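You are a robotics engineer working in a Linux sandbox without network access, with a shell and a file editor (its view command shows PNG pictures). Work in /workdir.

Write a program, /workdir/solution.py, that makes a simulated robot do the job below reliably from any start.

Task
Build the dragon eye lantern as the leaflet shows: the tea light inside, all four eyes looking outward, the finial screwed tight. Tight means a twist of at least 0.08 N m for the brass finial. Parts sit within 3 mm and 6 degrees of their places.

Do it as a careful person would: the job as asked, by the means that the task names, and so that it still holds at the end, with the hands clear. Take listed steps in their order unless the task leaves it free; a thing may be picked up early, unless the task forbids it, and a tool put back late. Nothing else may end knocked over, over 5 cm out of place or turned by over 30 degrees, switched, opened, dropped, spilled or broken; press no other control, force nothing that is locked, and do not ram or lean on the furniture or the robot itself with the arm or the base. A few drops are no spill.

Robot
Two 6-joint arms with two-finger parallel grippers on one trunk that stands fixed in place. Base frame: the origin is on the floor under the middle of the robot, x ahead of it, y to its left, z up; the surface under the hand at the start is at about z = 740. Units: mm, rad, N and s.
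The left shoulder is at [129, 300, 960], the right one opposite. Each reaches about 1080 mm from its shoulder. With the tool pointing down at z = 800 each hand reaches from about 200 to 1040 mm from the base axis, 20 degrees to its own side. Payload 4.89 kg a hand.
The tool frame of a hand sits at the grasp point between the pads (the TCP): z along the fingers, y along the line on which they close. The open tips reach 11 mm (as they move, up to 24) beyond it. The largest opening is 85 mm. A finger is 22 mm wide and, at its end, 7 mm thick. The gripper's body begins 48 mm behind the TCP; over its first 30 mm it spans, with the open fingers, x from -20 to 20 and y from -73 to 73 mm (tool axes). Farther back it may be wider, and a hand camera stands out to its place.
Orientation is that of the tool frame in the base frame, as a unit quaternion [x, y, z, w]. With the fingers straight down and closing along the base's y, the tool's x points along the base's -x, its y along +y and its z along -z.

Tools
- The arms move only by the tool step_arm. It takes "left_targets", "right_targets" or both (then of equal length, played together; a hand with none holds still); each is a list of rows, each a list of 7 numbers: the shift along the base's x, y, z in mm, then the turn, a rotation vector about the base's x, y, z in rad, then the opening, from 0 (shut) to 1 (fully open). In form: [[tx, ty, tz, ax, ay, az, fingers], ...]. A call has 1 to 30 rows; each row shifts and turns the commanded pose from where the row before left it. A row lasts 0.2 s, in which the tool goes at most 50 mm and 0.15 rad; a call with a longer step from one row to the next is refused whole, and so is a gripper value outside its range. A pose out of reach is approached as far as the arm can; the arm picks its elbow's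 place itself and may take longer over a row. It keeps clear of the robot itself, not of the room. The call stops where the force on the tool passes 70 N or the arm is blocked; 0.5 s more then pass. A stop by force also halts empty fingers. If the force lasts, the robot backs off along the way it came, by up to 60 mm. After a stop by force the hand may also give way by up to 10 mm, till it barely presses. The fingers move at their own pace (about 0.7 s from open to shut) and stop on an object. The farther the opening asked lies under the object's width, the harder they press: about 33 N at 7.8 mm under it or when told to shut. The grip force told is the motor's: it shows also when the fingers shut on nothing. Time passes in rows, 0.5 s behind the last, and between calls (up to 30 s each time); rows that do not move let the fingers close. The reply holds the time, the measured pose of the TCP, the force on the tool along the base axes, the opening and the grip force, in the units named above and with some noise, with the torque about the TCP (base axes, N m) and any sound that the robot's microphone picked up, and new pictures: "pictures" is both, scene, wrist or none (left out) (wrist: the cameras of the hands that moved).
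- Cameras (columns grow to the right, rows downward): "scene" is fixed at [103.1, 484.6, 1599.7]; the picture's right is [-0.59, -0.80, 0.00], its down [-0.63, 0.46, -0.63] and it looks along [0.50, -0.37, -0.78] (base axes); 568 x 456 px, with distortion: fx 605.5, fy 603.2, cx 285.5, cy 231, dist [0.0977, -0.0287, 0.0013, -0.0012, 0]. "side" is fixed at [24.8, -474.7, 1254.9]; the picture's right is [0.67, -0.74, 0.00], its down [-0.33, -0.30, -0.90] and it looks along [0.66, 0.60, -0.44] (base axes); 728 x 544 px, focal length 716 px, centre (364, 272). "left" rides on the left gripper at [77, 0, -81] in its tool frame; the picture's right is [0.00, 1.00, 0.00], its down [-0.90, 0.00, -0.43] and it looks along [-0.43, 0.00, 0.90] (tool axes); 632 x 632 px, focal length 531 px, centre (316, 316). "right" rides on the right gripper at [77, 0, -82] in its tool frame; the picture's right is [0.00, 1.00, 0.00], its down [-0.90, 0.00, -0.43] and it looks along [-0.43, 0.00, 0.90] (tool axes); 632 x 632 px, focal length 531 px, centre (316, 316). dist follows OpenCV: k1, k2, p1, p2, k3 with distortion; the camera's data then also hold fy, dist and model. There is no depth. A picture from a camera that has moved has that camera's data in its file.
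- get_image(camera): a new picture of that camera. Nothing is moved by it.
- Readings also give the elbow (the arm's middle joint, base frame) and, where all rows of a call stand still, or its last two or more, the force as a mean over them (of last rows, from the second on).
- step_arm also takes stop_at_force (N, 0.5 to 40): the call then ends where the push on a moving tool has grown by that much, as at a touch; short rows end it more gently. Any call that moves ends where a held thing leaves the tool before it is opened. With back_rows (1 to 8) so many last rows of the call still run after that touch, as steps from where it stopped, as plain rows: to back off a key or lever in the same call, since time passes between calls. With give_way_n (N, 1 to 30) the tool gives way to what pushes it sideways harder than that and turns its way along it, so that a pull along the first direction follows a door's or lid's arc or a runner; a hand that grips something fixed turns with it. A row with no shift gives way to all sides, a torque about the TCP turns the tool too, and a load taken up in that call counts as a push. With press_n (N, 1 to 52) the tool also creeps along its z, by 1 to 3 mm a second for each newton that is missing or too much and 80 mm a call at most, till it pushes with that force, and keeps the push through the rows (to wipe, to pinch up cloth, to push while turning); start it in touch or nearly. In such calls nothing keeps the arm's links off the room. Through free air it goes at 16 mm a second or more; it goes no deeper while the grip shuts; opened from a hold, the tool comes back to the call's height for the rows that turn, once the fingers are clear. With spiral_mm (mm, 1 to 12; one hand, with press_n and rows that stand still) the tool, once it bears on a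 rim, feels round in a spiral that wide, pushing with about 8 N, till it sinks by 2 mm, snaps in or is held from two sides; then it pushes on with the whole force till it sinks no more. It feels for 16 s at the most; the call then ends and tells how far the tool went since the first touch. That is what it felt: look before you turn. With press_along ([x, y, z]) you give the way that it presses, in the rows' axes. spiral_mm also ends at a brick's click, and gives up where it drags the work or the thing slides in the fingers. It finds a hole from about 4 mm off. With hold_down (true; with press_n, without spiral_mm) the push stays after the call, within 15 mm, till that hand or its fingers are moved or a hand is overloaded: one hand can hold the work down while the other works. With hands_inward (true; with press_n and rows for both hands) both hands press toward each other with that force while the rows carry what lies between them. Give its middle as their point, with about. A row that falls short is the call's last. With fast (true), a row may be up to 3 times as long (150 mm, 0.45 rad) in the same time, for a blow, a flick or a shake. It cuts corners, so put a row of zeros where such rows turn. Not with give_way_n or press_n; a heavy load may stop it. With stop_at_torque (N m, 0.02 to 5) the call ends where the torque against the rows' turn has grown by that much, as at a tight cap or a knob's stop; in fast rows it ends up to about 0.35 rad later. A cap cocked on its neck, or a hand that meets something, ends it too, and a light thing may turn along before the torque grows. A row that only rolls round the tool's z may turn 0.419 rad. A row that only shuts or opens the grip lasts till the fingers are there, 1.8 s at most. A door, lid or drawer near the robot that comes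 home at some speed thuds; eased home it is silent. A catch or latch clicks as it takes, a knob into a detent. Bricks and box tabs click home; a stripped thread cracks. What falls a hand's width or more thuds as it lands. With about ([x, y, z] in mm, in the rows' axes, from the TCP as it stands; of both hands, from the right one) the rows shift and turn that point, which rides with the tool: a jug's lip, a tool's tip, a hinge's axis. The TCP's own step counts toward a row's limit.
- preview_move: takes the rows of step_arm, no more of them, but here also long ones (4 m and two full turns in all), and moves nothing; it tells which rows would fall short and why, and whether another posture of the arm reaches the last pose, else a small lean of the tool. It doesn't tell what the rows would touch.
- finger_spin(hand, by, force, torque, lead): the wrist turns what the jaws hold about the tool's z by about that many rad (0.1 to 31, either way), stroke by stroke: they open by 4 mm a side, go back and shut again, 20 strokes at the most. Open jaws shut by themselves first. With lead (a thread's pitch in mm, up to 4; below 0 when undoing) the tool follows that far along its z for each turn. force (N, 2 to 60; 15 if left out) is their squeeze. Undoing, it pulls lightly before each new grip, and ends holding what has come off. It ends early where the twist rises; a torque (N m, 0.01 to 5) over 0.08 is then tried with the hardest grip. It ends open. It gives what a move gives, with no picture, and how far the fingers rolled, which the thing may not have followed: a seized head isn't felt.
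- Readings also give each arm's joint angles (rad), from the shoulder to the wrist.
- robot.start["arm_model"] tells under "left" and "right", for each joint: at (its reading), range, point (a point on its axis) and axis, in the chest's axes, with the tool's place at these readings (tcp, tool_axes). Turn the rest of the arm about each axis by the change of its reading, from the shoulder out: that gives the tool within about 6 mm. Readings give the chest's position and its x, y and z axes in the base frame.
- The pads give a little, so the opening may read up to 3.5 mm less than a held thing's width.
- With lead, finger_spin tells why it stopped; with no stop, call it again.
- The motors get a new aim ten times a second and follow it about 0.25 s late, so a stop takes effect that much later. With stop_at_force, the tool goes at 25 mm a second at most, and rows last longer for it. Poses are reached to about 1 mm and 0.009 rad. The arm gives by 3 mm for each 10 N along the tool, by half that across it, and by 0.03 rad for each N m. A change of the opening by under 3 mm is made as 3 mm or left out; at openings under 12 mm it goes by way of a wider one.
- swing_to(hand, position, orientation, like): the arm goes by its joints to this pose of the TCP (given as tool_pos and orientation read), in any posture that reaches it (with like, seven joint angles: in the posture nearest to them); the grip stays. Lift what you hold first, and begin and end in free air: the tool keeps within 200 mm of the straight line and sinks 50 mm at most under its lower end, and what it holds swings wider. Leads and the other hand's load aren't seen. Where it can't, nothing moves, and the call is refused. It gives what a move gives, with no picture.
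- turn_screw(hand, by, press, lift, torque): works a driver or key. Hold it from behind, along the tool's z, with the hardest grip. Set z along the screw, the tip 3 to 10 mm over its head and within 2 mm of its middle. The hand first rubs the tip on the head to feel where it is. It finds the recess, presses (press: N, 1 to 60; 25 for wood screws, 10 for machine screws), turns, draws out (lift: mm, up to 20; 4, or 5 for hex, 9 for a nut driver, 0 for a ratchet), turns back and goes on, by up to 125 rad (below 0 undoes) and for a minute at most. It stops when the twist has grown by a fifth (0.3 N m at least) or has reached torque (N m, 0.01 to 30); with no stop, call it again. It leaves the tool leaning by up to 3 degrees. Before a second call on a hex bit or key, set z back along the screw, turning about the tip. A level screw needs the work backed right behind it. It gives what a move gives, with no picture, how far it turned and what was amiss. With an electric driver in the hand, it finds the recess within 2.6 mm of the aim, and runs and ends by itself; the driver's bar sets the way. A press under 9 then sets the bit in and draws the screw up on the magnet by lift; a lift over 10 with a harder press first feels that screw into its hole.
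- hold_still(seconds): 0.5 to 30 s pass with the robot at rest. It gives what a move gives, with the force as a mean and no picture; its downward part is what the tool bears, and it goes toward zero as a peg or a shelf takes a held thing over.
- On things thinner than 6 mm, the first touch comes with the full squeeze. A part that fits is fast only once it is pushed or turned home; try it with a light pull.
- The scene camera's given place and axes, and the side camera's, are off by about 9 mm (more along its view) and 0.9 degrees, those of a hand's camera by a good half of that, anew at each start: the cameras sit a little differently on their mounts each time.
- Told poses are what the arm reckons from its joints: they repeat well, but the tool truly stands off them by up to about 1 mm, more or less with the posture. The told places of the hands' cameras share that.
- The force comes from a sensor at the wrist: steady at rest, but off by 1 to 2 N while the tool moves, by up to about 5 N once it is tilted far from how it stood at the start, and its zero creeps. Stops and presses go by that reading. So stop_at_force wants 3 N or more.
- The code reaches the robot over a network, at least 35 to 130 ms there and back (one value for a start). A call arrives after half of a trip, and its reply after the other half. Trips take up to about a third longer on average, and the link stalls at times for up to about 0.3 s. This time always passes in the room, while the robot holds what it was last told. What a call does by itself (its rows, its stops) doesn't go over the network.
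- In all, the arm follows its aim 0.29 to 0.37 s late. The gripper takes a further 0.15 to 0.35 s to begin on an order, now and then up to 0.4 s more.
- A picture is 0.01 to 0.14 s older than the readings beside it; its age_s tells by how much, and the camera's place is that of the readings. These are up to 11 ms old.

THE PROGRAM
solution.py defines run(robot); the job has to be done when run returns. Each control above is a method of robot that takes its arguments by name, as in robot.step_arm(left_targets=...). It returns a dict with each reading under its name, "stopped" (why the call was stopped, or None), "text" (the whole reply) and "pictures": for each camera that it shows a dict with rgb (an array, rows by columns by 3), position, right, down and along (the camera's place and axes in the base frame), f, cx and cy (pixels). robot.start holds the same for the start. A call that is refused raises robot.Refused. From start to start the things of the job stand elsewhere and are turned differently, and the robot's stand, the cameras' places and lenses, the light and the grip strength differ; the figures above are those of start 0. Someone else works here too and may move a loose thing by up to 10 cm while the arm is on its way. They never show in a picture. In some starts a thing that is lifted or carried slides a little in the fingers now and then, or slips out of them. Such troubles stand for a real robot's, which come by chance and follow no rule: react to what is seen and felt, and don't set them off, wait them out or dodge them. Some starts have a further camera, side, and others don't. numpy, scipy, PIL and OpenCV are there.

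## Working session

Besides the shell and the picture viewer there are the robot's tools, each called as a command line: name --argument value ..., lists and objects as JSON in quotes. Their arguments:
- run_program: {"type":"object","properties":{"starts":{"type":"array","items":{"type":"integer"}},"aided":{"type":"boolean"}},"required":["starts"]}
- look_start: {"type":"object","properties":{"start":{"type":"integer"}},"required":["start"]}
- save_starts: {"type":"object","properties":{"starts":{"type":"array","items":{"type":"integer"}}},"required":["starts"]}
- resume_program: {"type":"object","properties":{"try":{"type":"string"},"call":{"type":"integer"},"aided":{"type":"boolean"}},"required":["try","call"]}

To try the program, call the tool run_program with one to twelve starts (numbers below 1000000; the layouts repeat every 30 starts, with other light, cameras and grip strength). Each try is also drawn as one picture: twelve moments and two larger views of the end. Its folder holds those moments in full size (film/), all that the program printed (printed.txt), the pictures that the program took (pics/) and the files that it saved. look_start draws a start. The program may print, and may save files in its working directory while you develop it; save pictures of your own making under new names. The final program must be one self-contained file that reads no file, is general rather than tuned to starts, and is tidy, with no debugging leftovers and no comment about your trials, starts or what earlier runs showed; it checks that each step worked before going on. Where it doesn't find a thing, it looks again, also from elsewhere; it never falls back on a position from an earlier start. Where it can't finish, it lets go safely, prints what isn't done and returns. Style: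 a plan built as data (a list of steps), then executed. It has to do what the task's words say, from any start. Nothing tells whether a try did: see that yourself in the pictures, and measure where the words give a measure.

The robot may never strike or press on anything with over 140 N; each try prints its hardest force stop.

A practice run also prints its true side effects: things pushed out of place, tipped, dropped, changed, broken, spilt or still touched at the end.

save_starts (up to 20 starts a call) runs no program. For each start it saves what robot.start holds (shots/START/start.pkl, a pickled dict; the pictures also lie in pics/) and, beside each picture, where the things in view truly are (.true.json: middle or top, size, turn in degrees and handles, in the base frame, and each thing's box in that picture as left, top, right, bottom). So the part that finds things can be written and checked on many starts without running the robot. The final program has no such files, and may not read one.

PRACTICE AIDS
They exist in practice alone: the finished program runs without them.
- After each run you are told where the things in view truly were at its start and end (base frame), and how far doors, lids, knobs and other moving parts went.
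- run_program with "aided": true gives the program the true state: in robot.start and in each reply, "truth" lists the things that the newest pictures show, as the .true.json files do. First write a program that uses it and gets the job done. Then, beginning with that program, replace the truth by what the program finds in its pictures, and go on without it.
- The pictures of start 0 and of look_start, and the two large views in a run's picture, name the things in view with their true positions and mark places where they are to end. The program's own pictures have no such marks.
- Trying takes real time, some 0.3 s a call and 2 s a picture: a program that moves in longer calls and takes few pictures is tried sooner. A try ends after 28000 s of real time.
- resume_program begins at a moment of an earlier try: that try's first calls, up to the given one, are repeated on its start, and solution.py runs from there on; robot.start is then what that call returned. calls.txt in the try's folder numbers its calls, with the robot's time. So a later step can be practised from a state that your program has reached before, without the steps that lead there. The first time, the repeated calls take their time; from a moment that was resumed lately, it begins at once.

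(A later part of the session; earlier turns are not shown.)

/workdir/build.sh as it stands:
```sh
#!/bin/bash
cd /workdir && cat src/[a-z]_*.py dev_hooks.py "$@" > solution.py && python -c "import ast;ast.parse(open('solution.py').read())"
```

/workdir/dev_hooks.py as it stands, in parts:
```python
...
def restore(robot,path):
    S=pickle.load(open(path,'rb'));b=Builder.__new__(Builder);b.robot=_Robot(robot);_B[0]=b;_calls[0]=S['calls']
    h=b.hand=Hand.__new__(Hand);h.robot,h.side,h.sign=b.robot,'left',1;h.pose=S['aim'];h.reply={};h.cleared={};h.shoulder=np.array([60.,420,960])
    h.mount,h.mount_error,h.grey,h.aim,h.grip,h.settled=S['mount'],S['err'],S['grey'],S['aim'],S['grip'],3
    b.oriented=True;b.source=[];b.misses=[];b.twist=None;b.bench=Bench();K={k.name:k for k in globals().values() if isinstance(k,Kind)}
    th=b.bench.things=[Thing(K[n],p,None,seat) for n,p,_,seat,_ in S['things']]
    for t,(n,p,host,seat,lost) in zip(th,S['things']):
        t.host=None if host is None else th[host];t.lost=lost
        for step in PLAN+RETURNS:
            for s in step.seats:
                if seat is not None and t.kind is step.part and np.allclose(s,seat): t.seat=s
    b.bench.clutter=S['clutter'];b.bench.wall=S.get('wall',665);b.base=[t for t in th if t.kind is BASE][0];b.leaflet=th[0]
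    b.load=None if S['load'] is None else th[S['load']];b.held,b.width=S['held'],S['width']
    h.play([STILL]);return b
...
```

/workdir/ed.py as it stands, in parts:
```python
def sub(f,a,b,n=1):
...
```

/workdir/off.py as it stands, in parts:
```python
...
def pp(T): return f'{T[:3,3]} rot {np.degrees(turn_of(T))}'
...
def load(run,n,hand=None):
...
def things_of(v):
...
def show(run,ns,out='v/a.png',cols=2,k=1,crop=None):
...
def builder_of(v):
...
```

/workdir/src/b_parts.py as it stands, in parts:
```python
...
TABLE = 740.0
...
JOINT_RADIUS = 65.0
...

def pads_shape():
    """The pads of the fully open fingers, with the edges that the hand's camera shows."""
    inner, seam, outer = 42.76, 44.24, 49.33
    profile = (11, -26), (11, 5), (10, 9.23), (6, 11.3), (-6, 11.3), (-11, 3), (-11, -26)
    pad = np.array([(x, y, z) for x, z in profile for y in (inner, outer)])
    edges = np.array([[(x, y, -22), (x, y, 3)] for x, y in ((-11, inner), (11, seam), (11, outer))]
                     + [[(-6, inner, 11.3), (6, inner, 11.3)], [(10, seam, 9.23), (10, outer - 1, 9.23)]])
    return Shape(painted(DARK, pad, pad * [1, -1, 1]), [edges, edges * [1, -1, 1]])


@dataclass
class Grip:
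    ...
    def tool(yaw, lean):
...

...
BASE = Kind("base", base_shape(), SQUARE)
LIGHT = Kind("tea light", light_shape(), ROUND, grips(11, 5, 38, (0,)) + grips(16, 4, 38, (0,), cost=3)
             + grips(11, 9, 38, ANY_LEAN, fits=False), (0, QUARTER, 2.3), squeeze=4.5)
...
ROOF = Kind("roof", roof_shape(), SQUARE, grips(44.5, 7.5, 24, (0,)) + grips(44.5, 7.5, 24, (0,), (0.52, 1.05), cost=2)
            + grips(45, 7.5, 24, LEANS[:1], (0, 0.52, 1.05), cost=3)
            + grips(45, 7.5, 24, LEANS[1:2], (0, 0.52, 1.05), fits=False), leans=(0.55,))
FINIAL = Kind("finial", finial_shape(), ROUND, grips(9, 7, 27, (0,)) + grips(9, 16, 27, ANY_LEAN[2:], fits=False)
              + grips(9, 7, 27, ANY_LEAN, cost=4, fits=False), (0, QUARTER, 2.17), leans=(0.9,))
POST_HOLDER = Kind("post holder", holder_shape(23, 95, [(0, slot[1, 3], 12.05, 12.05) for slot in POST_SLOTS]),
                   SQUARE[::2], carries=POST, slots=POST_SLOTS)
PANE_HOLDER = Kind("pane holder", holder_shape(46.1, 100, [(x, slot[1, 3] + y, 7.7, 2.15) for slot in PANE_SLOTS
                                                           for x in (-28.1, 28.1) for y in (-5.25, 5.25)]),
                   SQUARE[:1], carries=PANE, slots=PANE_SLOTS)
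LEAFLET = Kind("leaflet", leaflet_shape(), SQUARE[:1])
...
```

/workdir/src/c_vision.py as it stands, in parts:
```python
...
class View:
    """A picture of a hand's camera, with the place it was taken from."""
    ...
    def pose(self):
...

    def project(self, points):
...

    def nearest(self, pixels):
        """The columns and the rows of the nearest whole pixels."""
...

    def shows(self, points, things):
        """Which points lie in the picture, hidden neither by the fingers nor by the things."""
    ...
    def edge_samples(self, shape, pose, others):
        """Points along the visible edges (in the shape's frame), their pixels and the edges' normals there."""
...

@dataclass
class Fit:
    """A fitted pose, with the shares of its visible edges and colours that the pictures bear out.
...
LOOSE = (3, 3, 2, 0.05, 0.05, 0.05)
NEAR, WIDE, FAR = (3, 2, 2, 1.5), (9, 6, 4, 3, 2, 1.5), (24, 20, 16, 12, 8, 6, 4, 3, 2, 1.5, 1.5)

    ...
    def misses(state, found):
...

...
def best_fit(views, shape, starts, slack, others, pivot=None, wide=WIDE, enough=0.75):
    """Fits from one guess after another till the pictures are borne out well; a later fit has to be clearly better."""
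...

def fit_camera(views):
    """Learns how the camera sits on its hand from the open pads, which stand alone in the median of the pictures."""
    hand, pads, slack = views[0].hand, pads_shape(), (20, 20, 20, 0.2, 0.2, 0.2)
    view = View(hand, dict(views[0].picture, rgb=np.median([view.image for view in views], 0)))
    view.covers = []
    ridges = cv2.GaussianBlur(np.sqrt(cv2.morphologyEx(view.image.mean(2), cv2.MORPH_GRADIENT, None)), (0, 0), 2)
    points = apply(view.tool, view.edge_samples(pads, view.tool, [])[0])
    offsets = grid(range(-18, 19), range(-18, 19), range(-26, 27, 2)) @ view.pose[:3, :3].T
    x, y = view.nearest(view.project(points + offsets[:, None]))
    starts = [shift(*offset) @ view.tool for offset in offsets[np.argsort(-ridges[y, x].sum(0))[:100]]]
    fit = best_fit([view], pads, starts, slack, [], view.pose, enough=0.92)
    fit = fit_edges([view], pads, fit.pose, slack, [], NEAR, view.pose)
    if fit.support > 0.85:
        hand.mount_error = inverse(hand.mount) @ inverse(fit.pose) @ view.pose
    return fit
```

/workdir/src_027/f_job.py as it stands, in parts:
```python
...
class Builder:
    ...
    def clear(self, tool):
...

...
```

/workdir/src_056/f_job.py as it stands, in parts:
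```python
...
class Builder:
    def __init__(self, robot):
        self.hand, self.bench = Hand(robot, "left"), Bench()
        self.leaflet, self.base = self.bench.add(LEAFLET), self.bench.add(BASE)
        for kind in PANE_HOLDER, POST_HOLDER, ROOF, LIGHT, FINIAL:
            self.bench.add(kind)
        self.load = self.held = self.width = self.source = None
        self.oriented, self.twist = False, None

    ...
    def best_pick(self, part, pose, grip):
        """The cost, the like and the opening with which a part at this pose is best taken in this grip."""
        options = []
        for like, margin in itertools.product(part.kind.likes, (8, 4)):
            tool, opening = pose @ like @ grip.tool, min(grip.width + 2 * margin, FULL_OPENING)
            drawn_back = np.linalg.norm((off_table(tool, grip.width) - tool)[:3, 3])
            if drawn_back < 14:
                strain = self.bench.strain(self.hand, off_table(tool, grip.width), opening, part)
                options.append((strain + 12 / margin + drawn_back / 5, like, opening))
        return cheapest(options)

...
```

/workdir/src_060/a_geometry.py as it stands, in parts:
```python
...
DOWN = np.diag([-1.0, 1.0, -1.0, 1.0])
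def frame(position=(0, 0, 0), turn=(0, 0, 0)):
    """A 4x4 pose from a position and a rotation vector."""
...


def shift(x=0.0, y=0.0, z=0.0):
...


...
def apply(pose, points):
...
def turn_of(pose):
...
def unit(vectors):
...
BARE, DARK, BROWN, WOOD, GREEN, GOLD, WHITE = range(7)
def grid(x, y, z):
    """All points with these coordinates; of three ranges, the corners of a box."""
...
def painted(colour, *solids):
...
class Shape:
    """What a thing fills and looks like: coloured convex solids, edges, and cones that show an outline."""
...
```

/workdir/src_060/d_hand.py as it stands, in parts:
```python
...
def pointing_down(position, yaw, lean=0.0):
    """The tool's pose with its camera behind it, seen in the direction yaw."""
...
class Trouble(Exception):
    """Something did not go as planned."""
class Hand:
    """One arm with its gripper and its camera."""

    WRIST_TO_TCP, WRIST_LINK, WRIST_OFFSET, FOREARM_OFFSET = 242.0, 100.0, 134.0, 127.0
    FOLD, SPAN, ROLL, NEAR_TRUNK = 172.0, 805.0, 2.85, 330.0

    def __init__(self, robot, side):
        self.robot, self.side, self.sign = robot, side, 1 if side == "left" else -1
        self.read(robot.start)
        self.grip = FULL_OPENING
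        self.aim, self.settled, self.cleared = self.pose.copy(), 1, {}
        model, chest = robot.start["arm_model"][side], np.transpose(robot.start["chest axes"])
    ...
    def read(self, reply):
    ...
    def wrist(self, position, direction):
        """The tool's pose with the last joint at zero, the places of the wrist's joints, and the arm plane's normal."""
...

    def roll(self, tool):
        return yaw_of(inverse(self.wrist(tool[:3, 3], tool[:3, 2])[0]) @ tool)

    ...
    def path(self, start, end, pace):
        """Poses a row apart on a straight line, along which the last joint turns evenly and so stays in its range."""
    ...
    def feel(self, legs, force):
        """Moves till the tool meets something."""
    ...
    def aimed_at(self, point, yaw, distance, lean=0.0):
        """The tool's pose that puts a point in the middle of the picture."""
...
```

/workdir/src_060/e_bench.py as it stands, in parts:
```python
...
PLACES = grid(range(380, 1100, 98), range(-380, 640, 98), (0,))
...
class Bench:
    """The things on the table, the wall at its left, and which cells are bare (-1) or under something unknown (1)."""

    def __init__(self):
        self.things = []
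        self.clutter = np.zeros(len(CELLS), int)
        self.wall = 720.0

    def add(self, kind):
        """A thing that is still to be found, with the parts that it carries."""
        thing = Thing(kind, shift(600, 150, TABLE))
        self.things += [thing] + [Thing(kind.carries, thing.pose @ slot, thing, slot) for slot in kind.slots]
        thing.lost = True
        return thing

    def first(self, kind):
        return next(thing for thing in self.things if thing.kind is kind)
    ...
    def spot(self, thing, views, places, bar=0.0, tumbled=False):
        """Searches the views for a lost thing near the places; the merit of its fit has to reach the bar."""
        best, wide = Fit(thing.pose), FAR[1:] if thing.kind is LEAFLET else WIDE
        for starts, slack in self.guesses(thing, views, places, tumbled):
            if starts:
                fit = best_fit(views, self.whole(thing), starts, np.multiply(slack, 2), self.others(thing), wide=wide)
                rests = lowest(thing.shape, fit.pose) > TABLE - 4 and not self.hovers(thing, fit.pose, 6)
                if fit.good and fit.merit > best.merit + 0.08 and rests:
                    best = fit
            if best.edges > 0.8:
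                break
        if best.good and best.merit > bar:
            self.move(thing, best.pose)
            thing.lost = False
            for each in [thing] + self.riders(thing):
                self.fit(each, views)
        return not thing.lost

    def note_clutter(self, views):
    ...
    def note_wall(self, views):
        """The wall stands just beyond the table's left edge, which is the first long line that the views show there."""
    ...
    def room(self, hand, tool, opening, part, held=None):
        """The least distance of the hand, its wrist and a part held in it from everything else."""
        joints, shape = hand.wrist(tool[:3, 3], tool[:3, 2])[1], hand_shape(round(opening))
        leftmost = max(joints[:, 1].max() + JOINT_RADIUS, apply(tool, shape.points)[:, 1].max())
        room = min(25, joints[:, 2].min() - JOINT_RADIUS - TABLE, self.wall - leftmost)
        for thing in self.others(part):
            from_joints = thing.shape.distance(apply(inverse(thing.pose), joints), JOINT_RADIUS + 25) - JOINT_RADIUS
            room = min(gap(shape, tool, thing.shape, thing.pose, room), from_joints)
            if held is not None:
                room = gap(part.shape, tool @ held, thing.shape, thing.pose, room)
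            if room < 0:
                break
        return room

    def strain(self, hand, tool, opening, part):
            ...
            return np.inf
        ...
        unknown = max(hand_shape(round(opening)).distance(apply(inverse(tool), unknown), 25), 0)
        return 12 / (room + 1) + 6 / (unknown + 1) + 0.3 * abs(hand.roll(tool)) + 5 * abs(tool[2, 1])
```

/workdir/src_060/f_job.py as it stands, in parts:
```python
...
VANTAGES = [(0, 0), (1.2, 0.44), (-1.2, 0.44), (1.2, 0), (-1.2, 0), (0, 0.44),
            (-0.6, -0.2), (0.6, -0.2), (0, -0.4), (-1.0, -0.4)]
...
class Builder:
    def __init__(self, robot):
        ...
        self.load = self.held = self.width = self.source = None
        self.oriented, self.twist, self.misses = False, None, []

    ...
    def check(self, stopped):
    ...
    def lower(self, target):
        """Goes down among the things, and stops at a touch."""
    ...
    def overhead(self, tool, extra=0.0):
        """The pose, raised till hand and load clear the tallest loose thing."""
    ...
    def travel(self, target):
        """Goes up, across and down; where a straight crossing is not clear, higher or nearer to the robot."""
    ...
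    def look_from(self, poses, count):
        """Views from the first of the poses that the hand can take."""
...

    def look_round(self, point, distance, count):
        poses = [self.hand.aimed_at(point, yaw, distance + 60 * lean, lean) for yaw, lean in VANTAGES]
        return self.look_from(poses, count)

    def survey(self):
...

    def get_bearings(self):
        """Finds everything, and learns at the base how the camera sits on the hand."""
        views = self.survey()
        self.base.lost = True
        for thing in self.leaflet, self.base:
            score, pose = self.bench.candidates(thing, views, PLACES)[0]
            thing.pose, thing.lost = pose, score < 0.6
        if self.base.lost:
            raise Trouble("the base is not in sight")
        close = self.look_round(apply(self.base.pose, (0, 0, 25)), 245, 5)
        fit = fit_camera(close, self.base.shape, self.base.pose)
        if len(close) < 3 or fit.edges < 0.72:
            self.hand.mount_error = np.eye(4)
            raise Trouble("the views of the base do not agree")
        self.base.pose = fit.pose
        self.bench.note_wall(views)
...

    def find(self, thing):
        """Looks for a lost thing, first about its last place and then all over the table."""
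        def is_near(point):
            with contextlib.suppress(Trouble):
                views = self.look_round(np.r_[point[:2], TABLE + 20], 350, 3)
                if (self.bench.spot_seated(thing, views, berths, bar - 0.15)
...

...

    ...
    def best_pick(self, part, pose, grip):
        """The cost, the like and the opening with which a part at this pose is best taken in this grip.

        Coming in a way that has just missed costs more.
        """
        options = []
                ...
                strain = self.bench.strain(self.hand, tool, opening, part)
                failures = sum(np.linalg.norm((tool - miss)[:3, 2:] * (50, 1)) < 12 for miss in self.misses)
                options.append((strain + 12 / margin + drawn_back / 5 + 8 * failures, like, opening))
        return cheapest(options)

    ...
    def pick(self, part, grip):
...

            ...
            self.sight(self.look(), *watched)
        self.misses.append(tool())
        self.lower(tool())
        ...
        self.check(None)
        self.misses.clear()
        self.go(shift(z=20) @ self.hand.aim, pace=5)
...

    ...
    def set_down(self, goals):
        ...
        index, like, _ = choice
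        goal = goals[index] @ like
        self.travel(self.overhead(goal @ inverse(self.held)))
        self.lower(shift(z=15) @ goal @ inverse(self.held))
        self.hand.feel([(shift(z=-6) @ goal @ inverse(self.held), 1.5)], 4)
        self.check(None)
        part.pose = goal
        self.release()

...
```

```bash
cd /workdir && export OMP_NUM_THREADS=1 && cat > e1.py <<'E'
from ed import sub
P,V,H,B,J=['src/'+f for f in ('b_parts.py','c_vision.py','d_hand.py','e_bench.py','f_job.py')]
s=open(P).read();a=s.index('def pads_shape');b=s.index('@dataclass\nclass Grip')
s=s[:a]+'''def pads_shape():
    """The pads of the fully open fingers, with the edges that the hand's camera shows."""
    inner, seam, outer = 42.76, 44.24, 49.37
    profile = (11, -26), (11, 5), (10, 9.23), (6, 11.3), (-6, 11.3), (-11, 3), (-11, -26)
    pad = np.array([(x, y, z) for x, z in profile for y in (inner, outer)])
    edges = np.array([[(x, y, -24), (x, y, z)] for x, y, z in ((-11, inner, 3), (11, seam, 4), (11, outer, -1))]
                     + [[(-6, inner, 11.3), (6, inner, 11.3)], [(10, inner + 1, 9.23), (10, outer - 1, 9.23)]])
    return Shape(painted(DARK, pad, pad * [1, -1, 1]), [edges, edges * [1, -1, 1]])


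'''+s[b:];open(P,'w').write(s)
s=open(V).read();s=s[:s.index('def fit_camera')]+'''def fit_camera(views):
    """Learns how the camera sits on its hand from the open pads, which all views show alike; tells if it did."""
    hand, pads, slack = views[0].hand, pads_shape(), (20, 20, 20, 0.2, 0.2, 0.2)
    ridges = np.median([cv2.morphologyEx(view.image.mean(2), cv2.MORPH_GRADIENT, None) for view in views], 0)
    ridges = np.pad(cv2.GaussianBlur(np.sqrt(ridges), (0, 0), 2)[1:-1, 1:-1], 1)
    view = View(hand, dict(views[0].picture, rgb=np.median([view.image for view in views], 0)))
    view.covers = []
    offsets = grid(range(-18, 19), range(-18, 19), range(-26, 27, 2)) @ view.pose[:3, :3].T
    x, y = view.nearest(view.project(apply(view.tool, view.edge_samples(pads, view.tool, [])[0]) + offsets[:, None]))
    starts = [shift(*offset) @ view.tool for offset in offsets[np.argsort(-ridges[y, x].sum(0))[:200]]]
    fit = best_fit([view], pads, starts, slack, [], view.pose, enough=0.92)
    fit = fit_edges([view], pads, fit.pose, slack, [], NEAR, view.pose)
    if fit.support > 0.85:
        hand.mount_error = inverse(hand.mount) @ inverse(fit.pose) @ view.pose
    return fit.support > 0.85
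''';open(V,'w').write(s)
s=open(J).read();a=s.index('    def get_bearings');b=s.index('    def find(self')
s=s[:a]+'''    def get_bearings(self):
        """Learns how the camera sits on the hand, and looks for everything."""
        views = self.survey()
        if not fit_camera(views):
            raise Trouble("the fingers are not seen clearly")
        self.bench.note_wall(views)
        for thing in self.bench.things:
            if thing.lost:
                self.bench.spot(thing, views, PLACES)
        if self.leaflet.lost:
            self.bench.things.remove(self.leaflet)
        self.bench.note_clutter(views)
        self.oriented = True

'''+s[b:];open(J,'w').write(s)
E
python e1.py; cat > t_pad5.py <<'E'
exec(open('off.py').read())
import os,json
runs={r.split('start')[1]:r for r in sorted(glob.glob('runs/0[2-6]*')) if os.path.exists(r+'/v_011_.pkl') and os.path.exists(r+'/v_000_.pkl') and 'mount [' in open(r+'/log.txt').read()}
D=[];fe=fit_edges
def fit_edges(*a,**k): F.append(fe(*a,**k));return F[-1]
for r in list(runs.values())[int(sys.argv[1])::2]:
    v=load(r,0);vs=[v]+[load(r,n,v.hand) for n in range(1,6)];t0=time.time();v.hand.mount_error=np.eye(4);F=[]
    ok=fit_camera(vs);f=F[-1];E=v.hand.mount_error;d=inverse(load(r,11).hand.mount_error)@E;d=np.r_[d[:3,3],np.degrees(turn_of(d))];D.append(np.r_[d,f.support])
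    if f.support<0.95 or len(F)>2: print(r[5:],ok,len(F),f'n{f.samples} e{f.edges:.2f} t{f.telling:.2f} f{f.flanks:.2f} c{f.colours:.2f}',d,pp(E),f'{time.time()-t0:.1f}s',flush=True)
print(len(D),np.mean(D,0),np.std(D,0))
E
(python t_pad5.py 0 > o0.txt 2>&1 &) ; timeout 560 python t_pad5.py 1 > o1.txt 2>&1; sleep 8; cat o0.txt o1.txt | cut -c1-190
```

```text
024_start6 True 11 n196 e1.00 t1.00 f0.85 c1.00 [-0.52 -0.18  0.11 -0.09  0.11 -0.51] [ 3.91 -0.69  3.84] rot [-0.32  0.32  0.01] 0.7s
027_start13 True 8 n198 e1.00 t1.00 f0.87 c0.97 [ 0.84  0.14 -0.23  0.02 -0.11  0.29] [-5.8  -1.6   0.88] rot [-0.42  0.52  0.59] 0.6s
030_start19 True 20 n189 e1.00 t1.00 f0.90 c1.00 [-0.05 -0.18  0.07 -0.17 -0.06 -0.16] [-0.59 -8.06  6.48] rot [-0.54  0.39 -0.16] 0.7s
030_start21 True 3 n204 e1.00 t1.00 f0.81 c1.00 [ 0.49 -0.81  0.62 -0.26 -0.03 -0.09] [ 2.61 -2.13  3.07] rot [-0.08 -0.    0.12] 0.6s
031_start33 True 8 n197 e1.00 t1.00 f0.83 c1.00 [-0.09  0.15 -0.2  -0.01  0.06  0.07] [ 4.24 -0.11 -8.68] rot [0.01 0.27 0.5 ] 0.6s
031_start37 True 3 n210 e1.00 t1.00 f0.85 c1.00 [-0.01 -0.16  0.76  0.15  0.07 -0.18] [ 0.32 -0.2   1.14] rot [ 0.3   0.12 -0.3 ] 0.6s
033_start47 True 46 n196 e1.00 t1.00 f0.86 c1.00 [-0.56 -1.18  0.59 -0.13  0.1  -0.5 ] [ 4.2  -4.93  2.23] rot [-0.06  0.13 -0.06] 1.0s
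034_start49 True 5 n201 e1.00 t1.00 f0.90 c1.00 [ 0.68 -0.25  0.02 -0.09 -0.22  0.38] [-0.24 -0.65  5.64] rot [ 0.27  0.28 -0.48] 1.0s
035_start55 True 25 n182 e1.00 t1.00 f0.92 c1.00 [-0.27  0.25 -0.64 -0.02  0.06  0.13] [ 2.92 -2.26  8.35] rot [ 0.22 -0.05  0.63] 0.9s
035_start57 True 10 n190 e1.00 t1.00 f0.78 c0.88 [-0.24 -0.2   1.26  0.01  0.26 -0.22] [-2.51 -2.    7.42] rot [-0.51 -0.2   0.26] 0.6s
038_start67 True 3 n207 e1.00 t0.99 f0.82 c0.97 [ 0.84  0.11 -0.11  0.11 -0.11  0.65] [1.27 2.53 5.07] rot [-0.24  0.47  1.09] 0.8s
038_start75 True 13 n197 e1.00 t1.00 f0.84 c0.97 [ 0.75  0.07  0.32 -0.09 -0.21  0.37] [-2.86  1.18  8.02] rot [-0.83  0.39  0.02] 0.7s
045_start85 True 9 n200 e1.00 t1.00 f0.86 c1.00 [-0.5   0.11  0.7   0.11  0.08 -0.24] [-1.77 -4.98  2.94] rot [-0.13 -0.41  0.4 ] 0.8s
045_start87 True 4 n195 e1.00 t1.00 f0.82 c1.00 [-2.3  -0.49 -0.24 -0.07  0.5  -0.9 ] [ 4.52 -2.03  1.69] rot [-0.01  0.1  -0.44] 0.6s
045_start89 True 10 n183 e1.00 t1.00 f0.95 c0.97 [-0.37 -0.68 -0.92 -0.12  0.24 -0.15] [ 2.01  4.11 11.22] rot [-0.6   0.31 -0.26] 0.7s
045_start91 True 4 n196 e1.00 t1.00 f0.89 c0.97 [-0.18 -0.71  0.36 -0.06 -0.08  0.41] [4.3  4.7  5.34] rot [-0.69  0.46 -0.1 ] 0.7s
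045_start95 True 3 n208 e1.00 t1.00 f0.65 c0.95 [-0.16  0.34 -0.46  0.08  0.05 -0.18] [ 1.53 -0.84 -5.98] rot [0.81 0.12 0.27] 0.6s
054_start108 True 15 n195 e1.00 t1.00 f0.89 c0.97 [-1.02 -0.68 -0.64 -0.18  0.06 -0.16] [ 0.45 -3.71  4.66] rot [-0.05  0.81  0.13] 0.8s
056_start113 True 8 n193 e1.00 t1.00 f0.92 c1.00 [ 0.03 -0.12 -0.15  0.03 -0.   -0.32] [-2.13  2.81  8.29] rot [0.26 0.2  0.18] 0.7s
056_start115 True 8 n202 e0.99 t0.97 f0.84 c1.00 [-0.53 -0.   -0.96  0.21 -0.02 -0.21] [-0.24 -1.81  4.05] rot [ 0.15 -0.93  0.02] 0.6s
056_start117 True 3 n196 e1.00 t1.00 f0.92 c1.00 [-0.95  0.11 -0.6   0.03  0.18 -0.62] [-0.9   1.42  7.52] rot [-0.04 -0.22 -0.84] 0.6s
060_start123 True 24 n172 e1.00 t1.00 f0.93 c1.00 [-0.15 -0.08 -0.14 -0.06  0.04 -0.11] [-1.06 -3.61 10.26] rot [-0.3  -0.34  0.03] 0.8s
060_start125 True 7 n199 e1.00 t1.00 f0.86 c0.97 [-0.77 -1.11  0.62 -0.24  0.13 -0.18] [ 5.12 -3.45 -0.91] rot [ 0.22 -0.17  0.17] 1.0s
060_start128 True 14 n205 e1.00 t1.00 f0.86 c1.00 [ 0.1  -0.63  0.22 -0.06 -0.11 -0.03] [-0.85 -5.43  1.8 ] rot [-0.15 -0.24  0.06] 0.7s
57 [ 0.04 -0.11 -0.   -0.02 -0.   -0.03  1.  ] [0.79 0.44 0.45 0.1  0.17 0.33 0.  ]
027_start1 True 10 n197 e1.00 t1.00 f0.87 c1.00 [ 0.24  0.05 -0.44 -0.07 -0.08  0.16] [-4.22 -0.93  2.06] rot [-0.71 -0.46  0.42] 1.1s
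024_start7 True 4 n193 e0.99 t0.97 f0.84 c0.97 [ 1.27 -0.07  0.39  0.11 -0.3   0.68] [3.39 4.61 7.81] rot [-0.06  0.25  0.03] 0.6s
027_start9 True 8 n202 e1.00 t1.00 f0.83 c0.98 [ 0.47 -0.12  0.14  0.08 -0.13 -0.14] [ 3.37 -2.73  3.16] rot [-0.22 -0.59 -0.18] 0.8s
033_start42 True 15 n199 e1.00 t1.00 f0.91 c1.00 [-0.59  0.62 -0.15  0.28  0.22 -0.55] [1.4  0.2  5.69] rot [ 0.32 -0.04 -0.05] 0.7s
033_start46 True 6 n189 e1.00 t1.00 f0.87 c0.97 [-0.98  0.56  0.07  0.08  0.22 -0.43] [-6.52 -2.89  0.33] rot [-0.18 -0.17  0.13] 0.6s
035_start56 True 6 n202 e1.00 t1.00 f0.85 c1.00 [ 0.43  0.18  0.22 -0.01 -0.1   0.27] [ 3.45 -3.04  0.36] rot [ 0.62 -0.05  0.44] 0.6s
035_start60 True 10 n192 e1.00 t1.00 f0.85 c0.97 [-0.09 -0.17  0.12  0.03  0.14 -0.07] [-0.87 -2.59  8.16] rot [-0.39  0.44 -0.2 ] 0.6s
035_start62 True 3 n209 e1.00 t1.00 f0.81 c1.00 [-0.69 -0.56  0.43 -0.11  0.13 -0.41] [-0.98 -4.67 -3.57] rot [ 0.18 -0.01 -0.57] 0.6s
035_start64 True 148 n153 e1.00 t1.00 f0.89 c0.96 [-0.78 -0.08 -0.23  0.22  0.27 -0.44] [ 1.84 -3.6  13.5 ] rot [ 0.12  0.64 -0.3 ] 2.0s
038_start66 True 15 n160 e1.00 t1.00 f0.95 c1.00 [-0.39 -0.08 -0.38  0.09  0.18 -0.27] [ 0.21 -0.72 13.09] rot [-0.14 -0.26  0.58] 0.8s
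044_start80 True 67 n183 e0.98 t0.95 f0.83 c1.00 [ 1.67  0.66  0.7   0.34 -0.33  0.53] [-3.01 -3.79  6.51] rot [ 0.36 -0.18  0.24] 1.2s
043_start83 True 12 n198 e1.00 t1.00 f0.86 c0.97 [ 0.2   0.12  0.03  0.06  0.06 -0.06] [-5.38  3.28  3.17] rot [0.03 0.05 0.26] 0.8s
045_start86 True 8 n189 e1.00 t1.00 f0.87 c1.00 [ 0.32 -0.36  0.53 -0.01 -0.08 -0.16] [ 2.95 -6.67  4.42] rot [-0.34  0.44 -0.21] 0.6s
053_start96 True 7 n204 e1.00 t1.00 f0.89 c1.00 [ 1.6   0.14 -0.59  0.27 -0.21  0.23] [ 0.01 -0.68  3.17] rot [ 0.42  0.11 -0.58] 0.6s
57 [ 0.23  0.12 -0.08  0.04 -0.03  0.04  1.  ] [0.84 0.38 0.37 0.11 0.2  0.35 0.01]
```

```bash
cd /workdir && export OMP_NUM_THREADS=1 && cat > e1.py <<'E'
from ed import sub
V='src/c_vision.py'
sub(V,"np.pad(cv2.GaussianBlur(np.sqrt(ridges), (0, 0), 2)[1:-1, 1:-1], 1)","np.pad(cv2.GaussianBlur(np.minimum(ridges, 25), (0, 0), 1.5)[1:-1, 1:-1], 1, constant_values=15)")
E
python e1.py; (python t_pad5.py 0 > o0.txt 2>&1 &) ; timeout 560 python t_pad5.py 1 > o1.txt 2>&1; sleep 8; cat o0.txt o1.txt | cut -c1-190
```

```text
024_start0 True 18 n207 e1.00 t1.00 f0.87 c1.00 [-1.1  -0.09 -0.28 -0.05  0.31 -0.43] [ 2.2  -2.4   2.98] rot [-0.55 -0.02 -0.21] 1.2s
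024_start6 True 195 n196 e1.00 t1.00 f0.85 c1.00 [-0.52 -0.18  0.11 -0.09  0.11 -0.51] [ 3.91 -0.69  3.84] rot [-0.32  0.32  0.01] 1.7s
027_start13 True 122 n198 e1.00 t1.00 f0.87 c0.97 [ 0.84  0.14 -0.23  0.02 -0.11  0.29] [-5.8  -1.6   0.88] rot [-0.42  0.52  0.59] 1.3s
030_start21 True 5 n204 e1.00 t1.00 f0.81 c1.00 [ 0.49 -0.81  0.62 -0.26 -0.03 -0.09] [ 2.61 -2.13  3.07] rot [-0.08 -0.    0.12] 0.6s
030_start23 True 4 n197 e1.00 t1.00 f0.78 c1.00 [ 0.05  0.09  0.1  -0.05  0.05 -0.11] [ -0.81  -2.74 -11.27] rot [-0.1  -0.13  0.52] 0.6s
031_start33 True 4 n197 e1.00 t1.00 f0.83 c1.00 [-0.09  0.15 -0.2  -0.01  0.06  0.07] [ 4.24 -0.11 -8.68] rot [0.01 0.27 0.5 ] 0.7s
033_start43 True 44 n200 e1.00 t1.00 f0.85 c1.00 [ 0.55 -0.39  0.56 -0.04 -0.03 -0.19] [ 6.03 -0.49 -5.95] rot [-0.35 -0.3  -0.1 ] 0.9s
033_start47 True 214 n196 e1.00 t1.00 f0.86 c1.00 [-0.56 -1.18  0.59 -0.13  0.1  -0.5 ] [ 4.2  -4.93  2.23] rot [-0.06  0.13 -0.06] 2.0s
035_start55 True 11 n182 e1.00 t1.00 f0.92 c1.00 [-0.27  0.25 -0.64 -0.02  0.06  0.13] [ 2.92 -2.26  8.36] rot [ 0.22 -0.05  0.63] 0.7s
035_start65 True 4 n205 e1.00 t1.00 f0.85 c1.00 [ 0.6  -0.38  0.   -0.03 -0.24  0.08] [ 3.82  0.56 -4.23] rot [-0.03 -0.2  -0.13] 0.6s
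038_start67 True 3 n207 e1.00 t0.99 f0.82 c0.97 [ 0.84  0.11 -0.11  0.11 -0.11  0.65] [1.27 2.53 5.07] rot [-0.24  0.47  1.09] 0.6s
044_start81 True 90 n194 e1.00 t1.00 f0.84 c0.97 [-0.52  0.46  0.35  0.04  0.12 -0.02] [ -6.83  -4.98 -13.02] rot [ 0.34 -0.03  0.5 ] 1.3s
045_start85 True 3 n200 e1.00 t1.00 f0.86 c1.00 [-0.5   0.11  0.7   0.11  0.08 -0.24] [-1.77 -4.98  2.94] rot [-0.13 -0.41  0.4 ] 0.9s
045_start95 True 167 n208 e1.00 t1.00 f0.65 c0.95 [-0.16  0.34 -0.46  0.08  0.05 -0.18] [ 1.53 -0.84 -5.98] rot [0.81 0.12 0.27] 1.9s
056_start117 True 28 n196 e1.00 t1.00 f0.92 c1.00 [-0.95  0.11 -0.6   0.03  0.18 -0.62] [-0.9   1.42  7.52] rot [-0.04 -0.22 -0.84] 0.8s
57 [ 0.04 -0.11 -0.   -0.02 -0.   -0.03  1.  ] [0.79 0.44 0.45 0.1  0.17 0.33 0.  ]
027_start1 True 204 n197 e1.00 t1.00 f0.87 c1.00 [ 0.24  0.05 -0.44 -0.07 -0.08  0.16] [-4.22 -0.93  2.06] rot [-0.7  -0.46  0.42] 2.2s
027_start5 True 4 n205 e1.00 t1.00 f0.83 c1.00 [-1.06 -0.07 -0.56  0.01  0.29 -0.62] [-1.91 -0.21 -6.34] rot [ 0.16 -0.43 -0.19] 0.7s
027_start9 True 258 n202 e1.00 t1.00 f0.83 c0.98 [ 0.46 -0.12  0.14  0.08 -0.13 -0.14] [ 3.36 -2.73  3.16] rot [-0.22 -0.58 -0.18] 2.2s
031_start32 True 4 n210 e1.00 t1.00 f0.82 c0.98 [-0.19 -0.22  0.01 -0.08  0.04  0.08] [-0.51  1.48 -4.19] rot [-0.28 -0.04  0.02] 0.7s
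033_start40 True 4 n218 e1.00 t1.00 f0.84 c1.00 [ 0.3  -0.07 -0.24 -0.04 -0.    0.  ] [-0.87  0.65 -1.61] rot [-0.23  0.2   0.12] 0.6s
035_start62 True 3 n209 e1.00 t1.00 f0.81 c1.00 [-0.69 -0.56  0.43 -0.11  0.13 -0.41] [-0.98 -4.67 -3.57] rot [ 0.18 -0.01 -0.57] 0.6s
044_start80 True 15 n183 e0.98 t0.95 f0.83 c1.00 [ 1.67  0.66  0.7   0.34 -0.33  0.53] [-3.01 -3.79  6.51] rot [ 0.36 -0.18  0.24] 0.7s
043_start83 True 259 n198 e1.00 t1.00 f0.86 c0.97 [ 0.2   0.12  0.03  0.06  0.06 -0.06] [-5.37  3.28  3.17] rot [0.03 0.05 0.26] 2.2s
045_start92 False 425 n125 e0.73 t0.66 f0.51 c0.79 [-0.26 -5.15 -1.63 -0.13  0.3  -0.39] [0. 0. 0.] rot [0. 0. 0.] 3.5s
056_start118 True 128 n210 e1.00 t1.00 f0.86 c0.98 [ 0.48 -0.22 -0.27  0.05  0.    0.21] [-1.79  2.14 -0.72] rot [-0.27 -0.18  0.34] 1.6s
57 [ 0.23  0.04 -0.11  0.03 -0.03  0.04  0.99] [0.84 0.79 0.42 0.11 0.2  0.35 0.04]
```

```bash
cd /workdir && export OMP_NUM_THREADS=1 && cat > e1.py <<'E'
from ed import sub
V='src/c_vision.py'
sub(V,"np.pad(cv2.GaussianBlur(np.minimum(ridges, 25), (0, 0), 1.5)[1:-1, 1:-1], 1, constant_values=15)","np.pad(cv2.GaussianBlur(np.sqrt(ridges), (0, 0), 2.5)[1:-1, 1:-1], 1, constant_values=4)")
sub(V,"    x, y = view.nearest(view.project(apply(view.tool, view.edge_samples(pads, view.tool, [])[0]) + offsets[:, None]))",
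"""    points = np.concatenate([np.linspace(*edge, 6) for edge in apply(view.tool, pads.edges)])
    x, y = view.nearest(view.project(points + offsets[:, None]))""")
E
python e1.py; (python t_pad5.py 0 > o0.txt 2>&1 &) ; timeout 560 python t_pad5.py 1 > o1.txt 2>&1; sleep 8; cat o0.txt o1.txt | cut -c1-190
```

```text
030_start21 True 3 n204 e1.00 t1.00 f0.81 c1.00 [ 0.49 -0.81  0.62 -0.26 -0.03 -0.09] [ 2.61 -2.13  3.07] rot [-0.08 -0.    0.12] 0.4s
045_start95 True 3 n208 e1.00 t1.00 f0.65 c0.95 [-0.16  0.34 -0.46  0.08  0.05 -0.18] [ 1.53 -0.84 -5.98] rot [0.81 0.12 0.27] 0.4s
060_start125 True 3 n199 e1.00 t1.00 f0.86 c0.97 [-0.77 -1.11  0.62 -0.24  0.13 -0.18] [ 5.12 -3.45 -0.91] rot [ 0.22 -0.17  0.17] 0.4s
57 [ 0.04 -0.11 -0.   -0.02 -0.   -0.03  1.  ] [0.79 0.44 0.45 0.1  0.17 0.33 0.  ]
027_start1 True 3 n197 e1.00 t1.00 f0.87 c1.00 [ 0.24  0.05 -0.44 -0.07 -0.08  0.16] [-4.22 -0.93  2.06] rot [-0.7  -0.46  0.42] 0.5s
044_start80 True 3 n183 e0.98 t0.95 f0.83 c1.00 [ 1.67  0.66  0.7   0.34 -0.33  0.53] [-3.01 -3.79  6.51] rot [ 0.36 -0.18  0.24] 0.4s
043_start83 True 3 n198 e1.00 t1.00 f0.86 c0.97 [ 0.2   0.12  0.03  0.06  0.06 -0.06] [-5.37  3.28  3.17] rot [0.03 0.05 0.26] 0.4s
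57 [ 0.23  0.12 -0.08  0.04 -0.03  0.04  1.  ] [0.84 0.38 0.37 0.11 0.2  0.35 0.01]
```

```bash
cd /workdir && export OMP_NUM_THREADS=1 && cat > e1.py <<'E'
from ed import sub
P,V,H,B,J=['src/'+f for f in ('b_parts.py','c_vision.py','d_hand.py','e_bench.py','f_job.py')]
sub(V,"[:200]]]","[:50]]]")
sub(H,"    WRIST_TO_TCP, WRIST_LINK,","    UPPER_ARM, FOREARM = 425.0, 392.0\n    WRIST_TO_TCP, WRIST_LINK,")
sub(H,'''    def roll(self, tool):''','''    def elbow(self, tool):
        _, joints, across = self.wrist(tool[:3, 3], tool[:3, 2])
        arm = joints[2] - self.shoulder
        cosine = (self.UPPER_ARM ** 2 + arm @ arm - self.FOREARM ** 2) / (2 * self.UPPER_ARM * np.linalg.norm(arm))
        return self.shoulder + apply(frame(turn=-across * np.arccos(min(cosine, 1))), self.UPPER_ARM * unit(arm))

    def roll(self, tool):''')
sub(B,'''        """The least distance of the hand, its wrist and a part held in it from everything else."""''','''        """The least distance of the hand, its arm and a part held in it from everything else."""''')
sub(B,"        leftmost = max(joints[:, 1].max() + JOINT_RADIUS, apply(tool, shape.points)[:, 1].max())","        leftmost = max(max(*joints[:, 1], hand.elbow(tool)[1]) + JOINT_RADIUS, *apply(tool, shape.points)[:, 1])")
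sub(B,'''    """The things on the table, the wall at its left, and which cells are bare (-1) or under something unknown (1)."""

    def __init__(self):
        self.things = []
''','''    """The things on the table, the wall at its left, and which cells are bare (-1) or under something unknown (1).

    misses holds the poses of the hand in which it has just failed to take a part or to set it down.
    """

    def __init__(self):
        self.things, self.misses = [], []
''')
sub(B,"        return 12 / (room + 1) + 6 / (unknown + 1) + 0.3 * abs(hand.roll(tool)) + 5 * abs(tool[2, 1])",
"""        failures = sum(np.linalg.norm((tool - miss)[:3, 2:] * (50, 1)) < 12 for miss in self.misses)
        return 12 / (room + 1) + 6 / (unknown + 1) + 0.3 * abs(hand.roll(tool)) + 5 * abs(tool[2, 1]) + 8 * failures""")
sub(J,"        self.oriented, self.twist, self.misses = False, None, []","        self.oriented, self.twist = False, None")
sub(J,'''best taken in this grip.

        Coming in a way that has just missed costs more.
        """''','''best taken in this grip."""''')
sub(J,'''                failures = sum(np.linalg.norm((tool - miss)[:3, 2:] * (50, 1)) < 12 for miss in self.misses)
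                options.append((strain + 12 / margin + drawn_back / 5 + 8 * failures, like, opening))''','''                options.append((strain + 12 / margin + drawn_back / 5, like, opening))''')
sub(J,"        self.misses.append(tool())","        self.bench.misses.append(tool())")
sub(J,"        self.misses.clear()","        self.bench.misses.clear()")
sub(J,'''        goal = goals[index] @ like
        self.travel(self.overhead(goal @ inverse(self.held)))
        self.lower(shift(z=15) @ goal @ inverse(self.held))
        self.hand.feel([(shift(z=-6) @ goal @ inverse(self.held), 1.5)], 4)
        self.check(None)
        part.pose = goal
''','''        tool = goals[index] @ like @ inverse(self.held)
        self.bench.misses.append(tool)
        self.travel(self.overhead(tool))
        self.lower(shift(z=15) @ tool)
        self.hand.feel([(shift(z=-6) @ tool, 1.5)], 4)
        self.check(None)
        self.bench.misses.clear()
        part.pose = tool @ self.held
''')
E
python e1.py; cat > t_bear.py <<'E'
exec(open('off.py').read())
import os
runs={r.split('start')[1]:r for r in sorted(glob.glob('runs/0[2-6]*')) if os.path.exists(r+'/v_011_.pkl') and os.path.exists(r+'/v_000_.pkl') and 'mount [' in open(r+'/log.txt').read()}
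for r in list(runs.values())[int(sys.argv[1])::2]:
    v=load(r,0);vs=[v]+[load(r,n,v.hand) for n in range(1,6)];t0=time.time();v.hand.mount_error=np.eye(4)
    b=Builder.__new__(Builder);b.bench=Bench();b.leaflet,b.base=b.bench.add(LEAFLET),b.bench.add(BASE)
    for k in PANE_HOLDER,POST_HOLDER,ROOF,LIGHT,FINIAL: b.bench.add(k)
    b.survey=lambda:vs;b.get_bearings();w=load(r,11);old=things_of(w);out=[]
    for k in LEAFLET,BASE,PANE_HOLDER,POST_HOLDER,ROOF,LIGHT,FINIAL:
        n=[t for t in b.bench.things if t.kind is k and not t.lost];o=[t for t in old if t.kind is k and not t.lost]
        out.append('LOST' if not n else 'new' if not o else f'{np.linalg.norm(n[0].middle-o[0].middle):.1f}/{min(np.degrees(np.linalg.norm(turn_of(inverse(n[0].pose@l)@o[0].pose))) for l in k.likes)*(len(k.likes)<9):.1f}')
    print(r[5:],*out,'wall',b.bench.wall-w.d['state'].get('wall',b.bench.wall),f'{time.time()-t0:.0f}s',flush=True)
E
cat > t.py <<'E'
exec(open('off.py').read())
b=builder_of(load('runs/060_start123',19));h=b.hand
print(h.elbow(pointing_down((504.7,520.7,1074.9),0)),h.elbow(frame((520,509.1,786.8),np.radians([0,-44.7,0]))@DOWN))
show('runs/060_start122',[31,32,33],cols=3)
E
python t.py; nohup python t_bear.py 0 > o0.txt 2>&1 &
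cd /workdir; export OMP_NUM_THREADS=1; nohup python t_bear.py 1 > o1.txt 2>&1 &
```

```text
[  19.04  389.5  1381.92] [ 271.08  598.63 1282.74]
```

View /workdir/v/a.png

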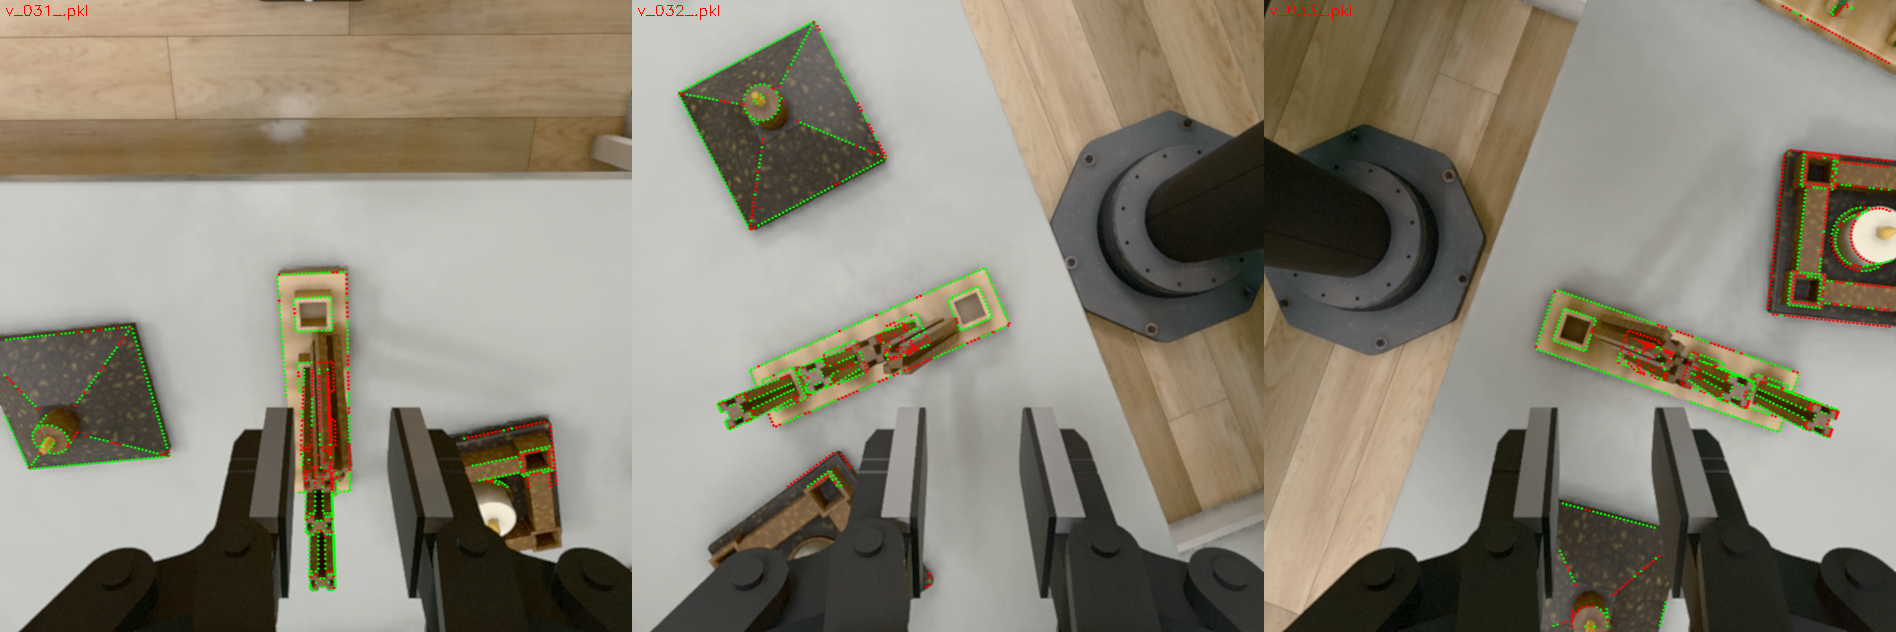

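```bash
cd /workdir && grep -n "FAR\|look_round\|mount_error\|\.told\|\.fingers" src/*.py | cut -c1-170; cat > e1.py <<'E'
from ed import sub
P,V,H,B,J=['src/'+f for f in ('b_parts.py','c_vision.py','d_hand.py','e_bench.py','f_job.py')]
sub(V,"(24, 20, 16, 12,","(20, 16, 12,")
sub(B,"FAR[1:] if","FAR if")
sub(J,'''    def look_round(self, point, distance, count):
        poses = [self.hand.aimed_at(point, yaw, distance + 60 * lean, lean) for yaw, lean in VANTAGES]
        return self.look_from(poses, count)
''','''    def look_round(self, point):
        return self.look_from([self.hand.aimed_at(point, yaw, 350 + 60 * lean, lean) for yaw, lean in VANTAGES], 3)
''')
sub(J,"self.look_round(np.r_[point[:2], TABLE + 20], 350, 3)","self.look_round(np.r_[point[:2], TABLE + 20])")
sub('dev_hooks.py',"b.misses=[];","")
sub('off.py',"b.misses=[];","")
E
python e1.py; sleep 540; cat o0.txt o1.txt
```

```text
src/c_vision.py:38:        self.told = camera_pose(picture)
src/c_vision.py:39:        self.tool = self.told @ inverse(hand.mount)
src/c_vision.py:40:        self.fingers = hand_shape(round(hand.opening), fingers_only=True)
src/c_vision.py:41:        self.covers = [(self.fingers, self.tool, 1.0)]
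src/c_vision.py:45:        return self.told @ self.hand.mount_error
src/c_vision.py:97:        taken = self.outline(self.fingers, self.tool)
src/c_vision.py:243:NEAR, WIDE, FAR = (3, 2, 2, 1.5), (9, 6, 4, 3, 2, 1.5), (24, 20, 16, 12, 8, 6, 4, 3, 2, 1.5, 1.5)
src/c_vision.py:318:        hand.mount_error = inverse(hand.mount) @ inverse(fit.pose) @ view.pose
src/d_hand.py:33:        self.mount_error = np.eye(4)
src/e_bench.py:140:        best, wide = Fit(thing.pose), FAR[1:] if thing.kind is LEAFLET else WIDE
src/f_job.py:131:    def look_round(self, point, distance, count):
src/f_job.py:156:                views = self.look_round(np.r_[point[:2], TABLE + 20], 350, 3)
024_start0 3.1/0.5 0.8/0.5 0.6/0.6 2.0/0.6 0.7/0.5 0.6/0.0 1.1/0.0 wall 0 43s
024_start10 4.0/0.1 0.5/0.0 1.0/0.0 1.2/0.0 0.9/0.1 0.9/0.0 1.1/0.0 wall 0 57s
024_start6 2.4/0.4 0.3/0.5 2.1/0.5 2.4/0.4 1.4/0.5 1.3/0.0 0.3/0.0 wall 0 44s
027_start8 LOST 0.8/0.2 1.5/0.6 1.3/0.1 1.3/0.2 1.1/0.0 1.3/0.0 wall 0 44s
027_start11 1.5/0.8 0.7/0.2 1.0/0.0 0.7/0.3 1.1/0.3 1.0/0.0 0.7/0.0 wall 0 51s
027_start13 2.0/0.1 0.7/0.2 0.6/0.2 0.5/0.1 0.7/0.3 0.9/0.0 0.4/0.0 wall 0 52s
027_start15 4.8/0.4 0.6/0.0 1.1/0.0 1.0/0.0 1.3/0.0 1.0/0.0 0.9/0.0 wall 0 35s
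027_start17 2.8/0.6 0.3/0.1 0.9/0.1 1.1/0.2 1.2/0.1 0.9/0.0 0.6/0.0 wall 0 38s
030_start19 LOST 1.2/0.2 1.3/0.1 1.3/0.1 1.6/0.1 2.2/0.0 1.2/0.0 wall 0 48s
030_start21 2.2/0.0 1.3/0.1 1.3/0.0 1.2/0.1 1.3/0.1 1.3/0.0 1.2/0.0 wall 0 66s
030_start23 1.5/0.1 0.7/0.1 0.5/0.0 0.6/0.0 0.7/0.1 1.1/0.0 0.6/0.0 wall 0 32s
030_start25 1.1/0.4 0.5/0.1 1.0/0.0 1.0/0.1 0.8/0.0 0.9/0.0 0.9/0.0 wall -2 36s
027_start1 3.7/0.0 0.4/0.2 0.5/0.1 0.8/0.1 0.6/0.2 0.8/0.0 1.0/0.0 wall 0 46s
027_start5 2.3/0.4 0.6/0.5 2.1/0.5 1.5/0.7 0.6/0.5 0.5/0.0 2.1/0.0 wall 0 48s
024_start7 3.3/0.7 0.7/0.8 2.9/0.0 1.6/1.0 3.3/0.6 0.5/0.0 0.6/0.0 wall 0 48s
027_start9 2.3/0.0 0.5/0.1 1.0/0.0 1.3/0.0 0.8/0.2 1.9/0.0 0.8/0.0 wall 0 41s
030_start12 4.6/0.6 1.2/0.2 0.6/0.1 1.3/0.1 0.9/0.1 1.4/0.0 0.9/0.0 wall 0 46s
027_start14 3.2/0.1 0.8/0.0 1.1/0.1 1.0/0.1 1.2/0.0 1.1/0.0 1.1/0.0 wall 0 66s
027_start16 1.5/0.1 1.3/0.1 0.8/0.3 0.6/0.1 0.6/0.0 1.3/0.0 1.0/0.0 wall 0 37s
027_start18 1.7/0.2 0.5/0.3 1.1/0.3 1.8/0.3 1.3/0.3 0.9/0.0 1.1/0.0 wall 0 48s
030_start20 2.0/0.1 1.3/0.0 0.7/0.0 1.5/0.0 0.8/0.0 0.3/0.0 0.6/0.0 wall 0 69s
030_start22 4.7/0.5 0.7/0.5 1.4/0.5 2.2/0.0 1.9/0.5 1.3/0.0 3.1/0.0 wall 0 34s
030_start24 3.8/0.4 0.3/0.5 1.4/0.5 1.6/0.6 1.1/0.5 1.2/0.0 0.8/0.0 wall 0 35s
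```

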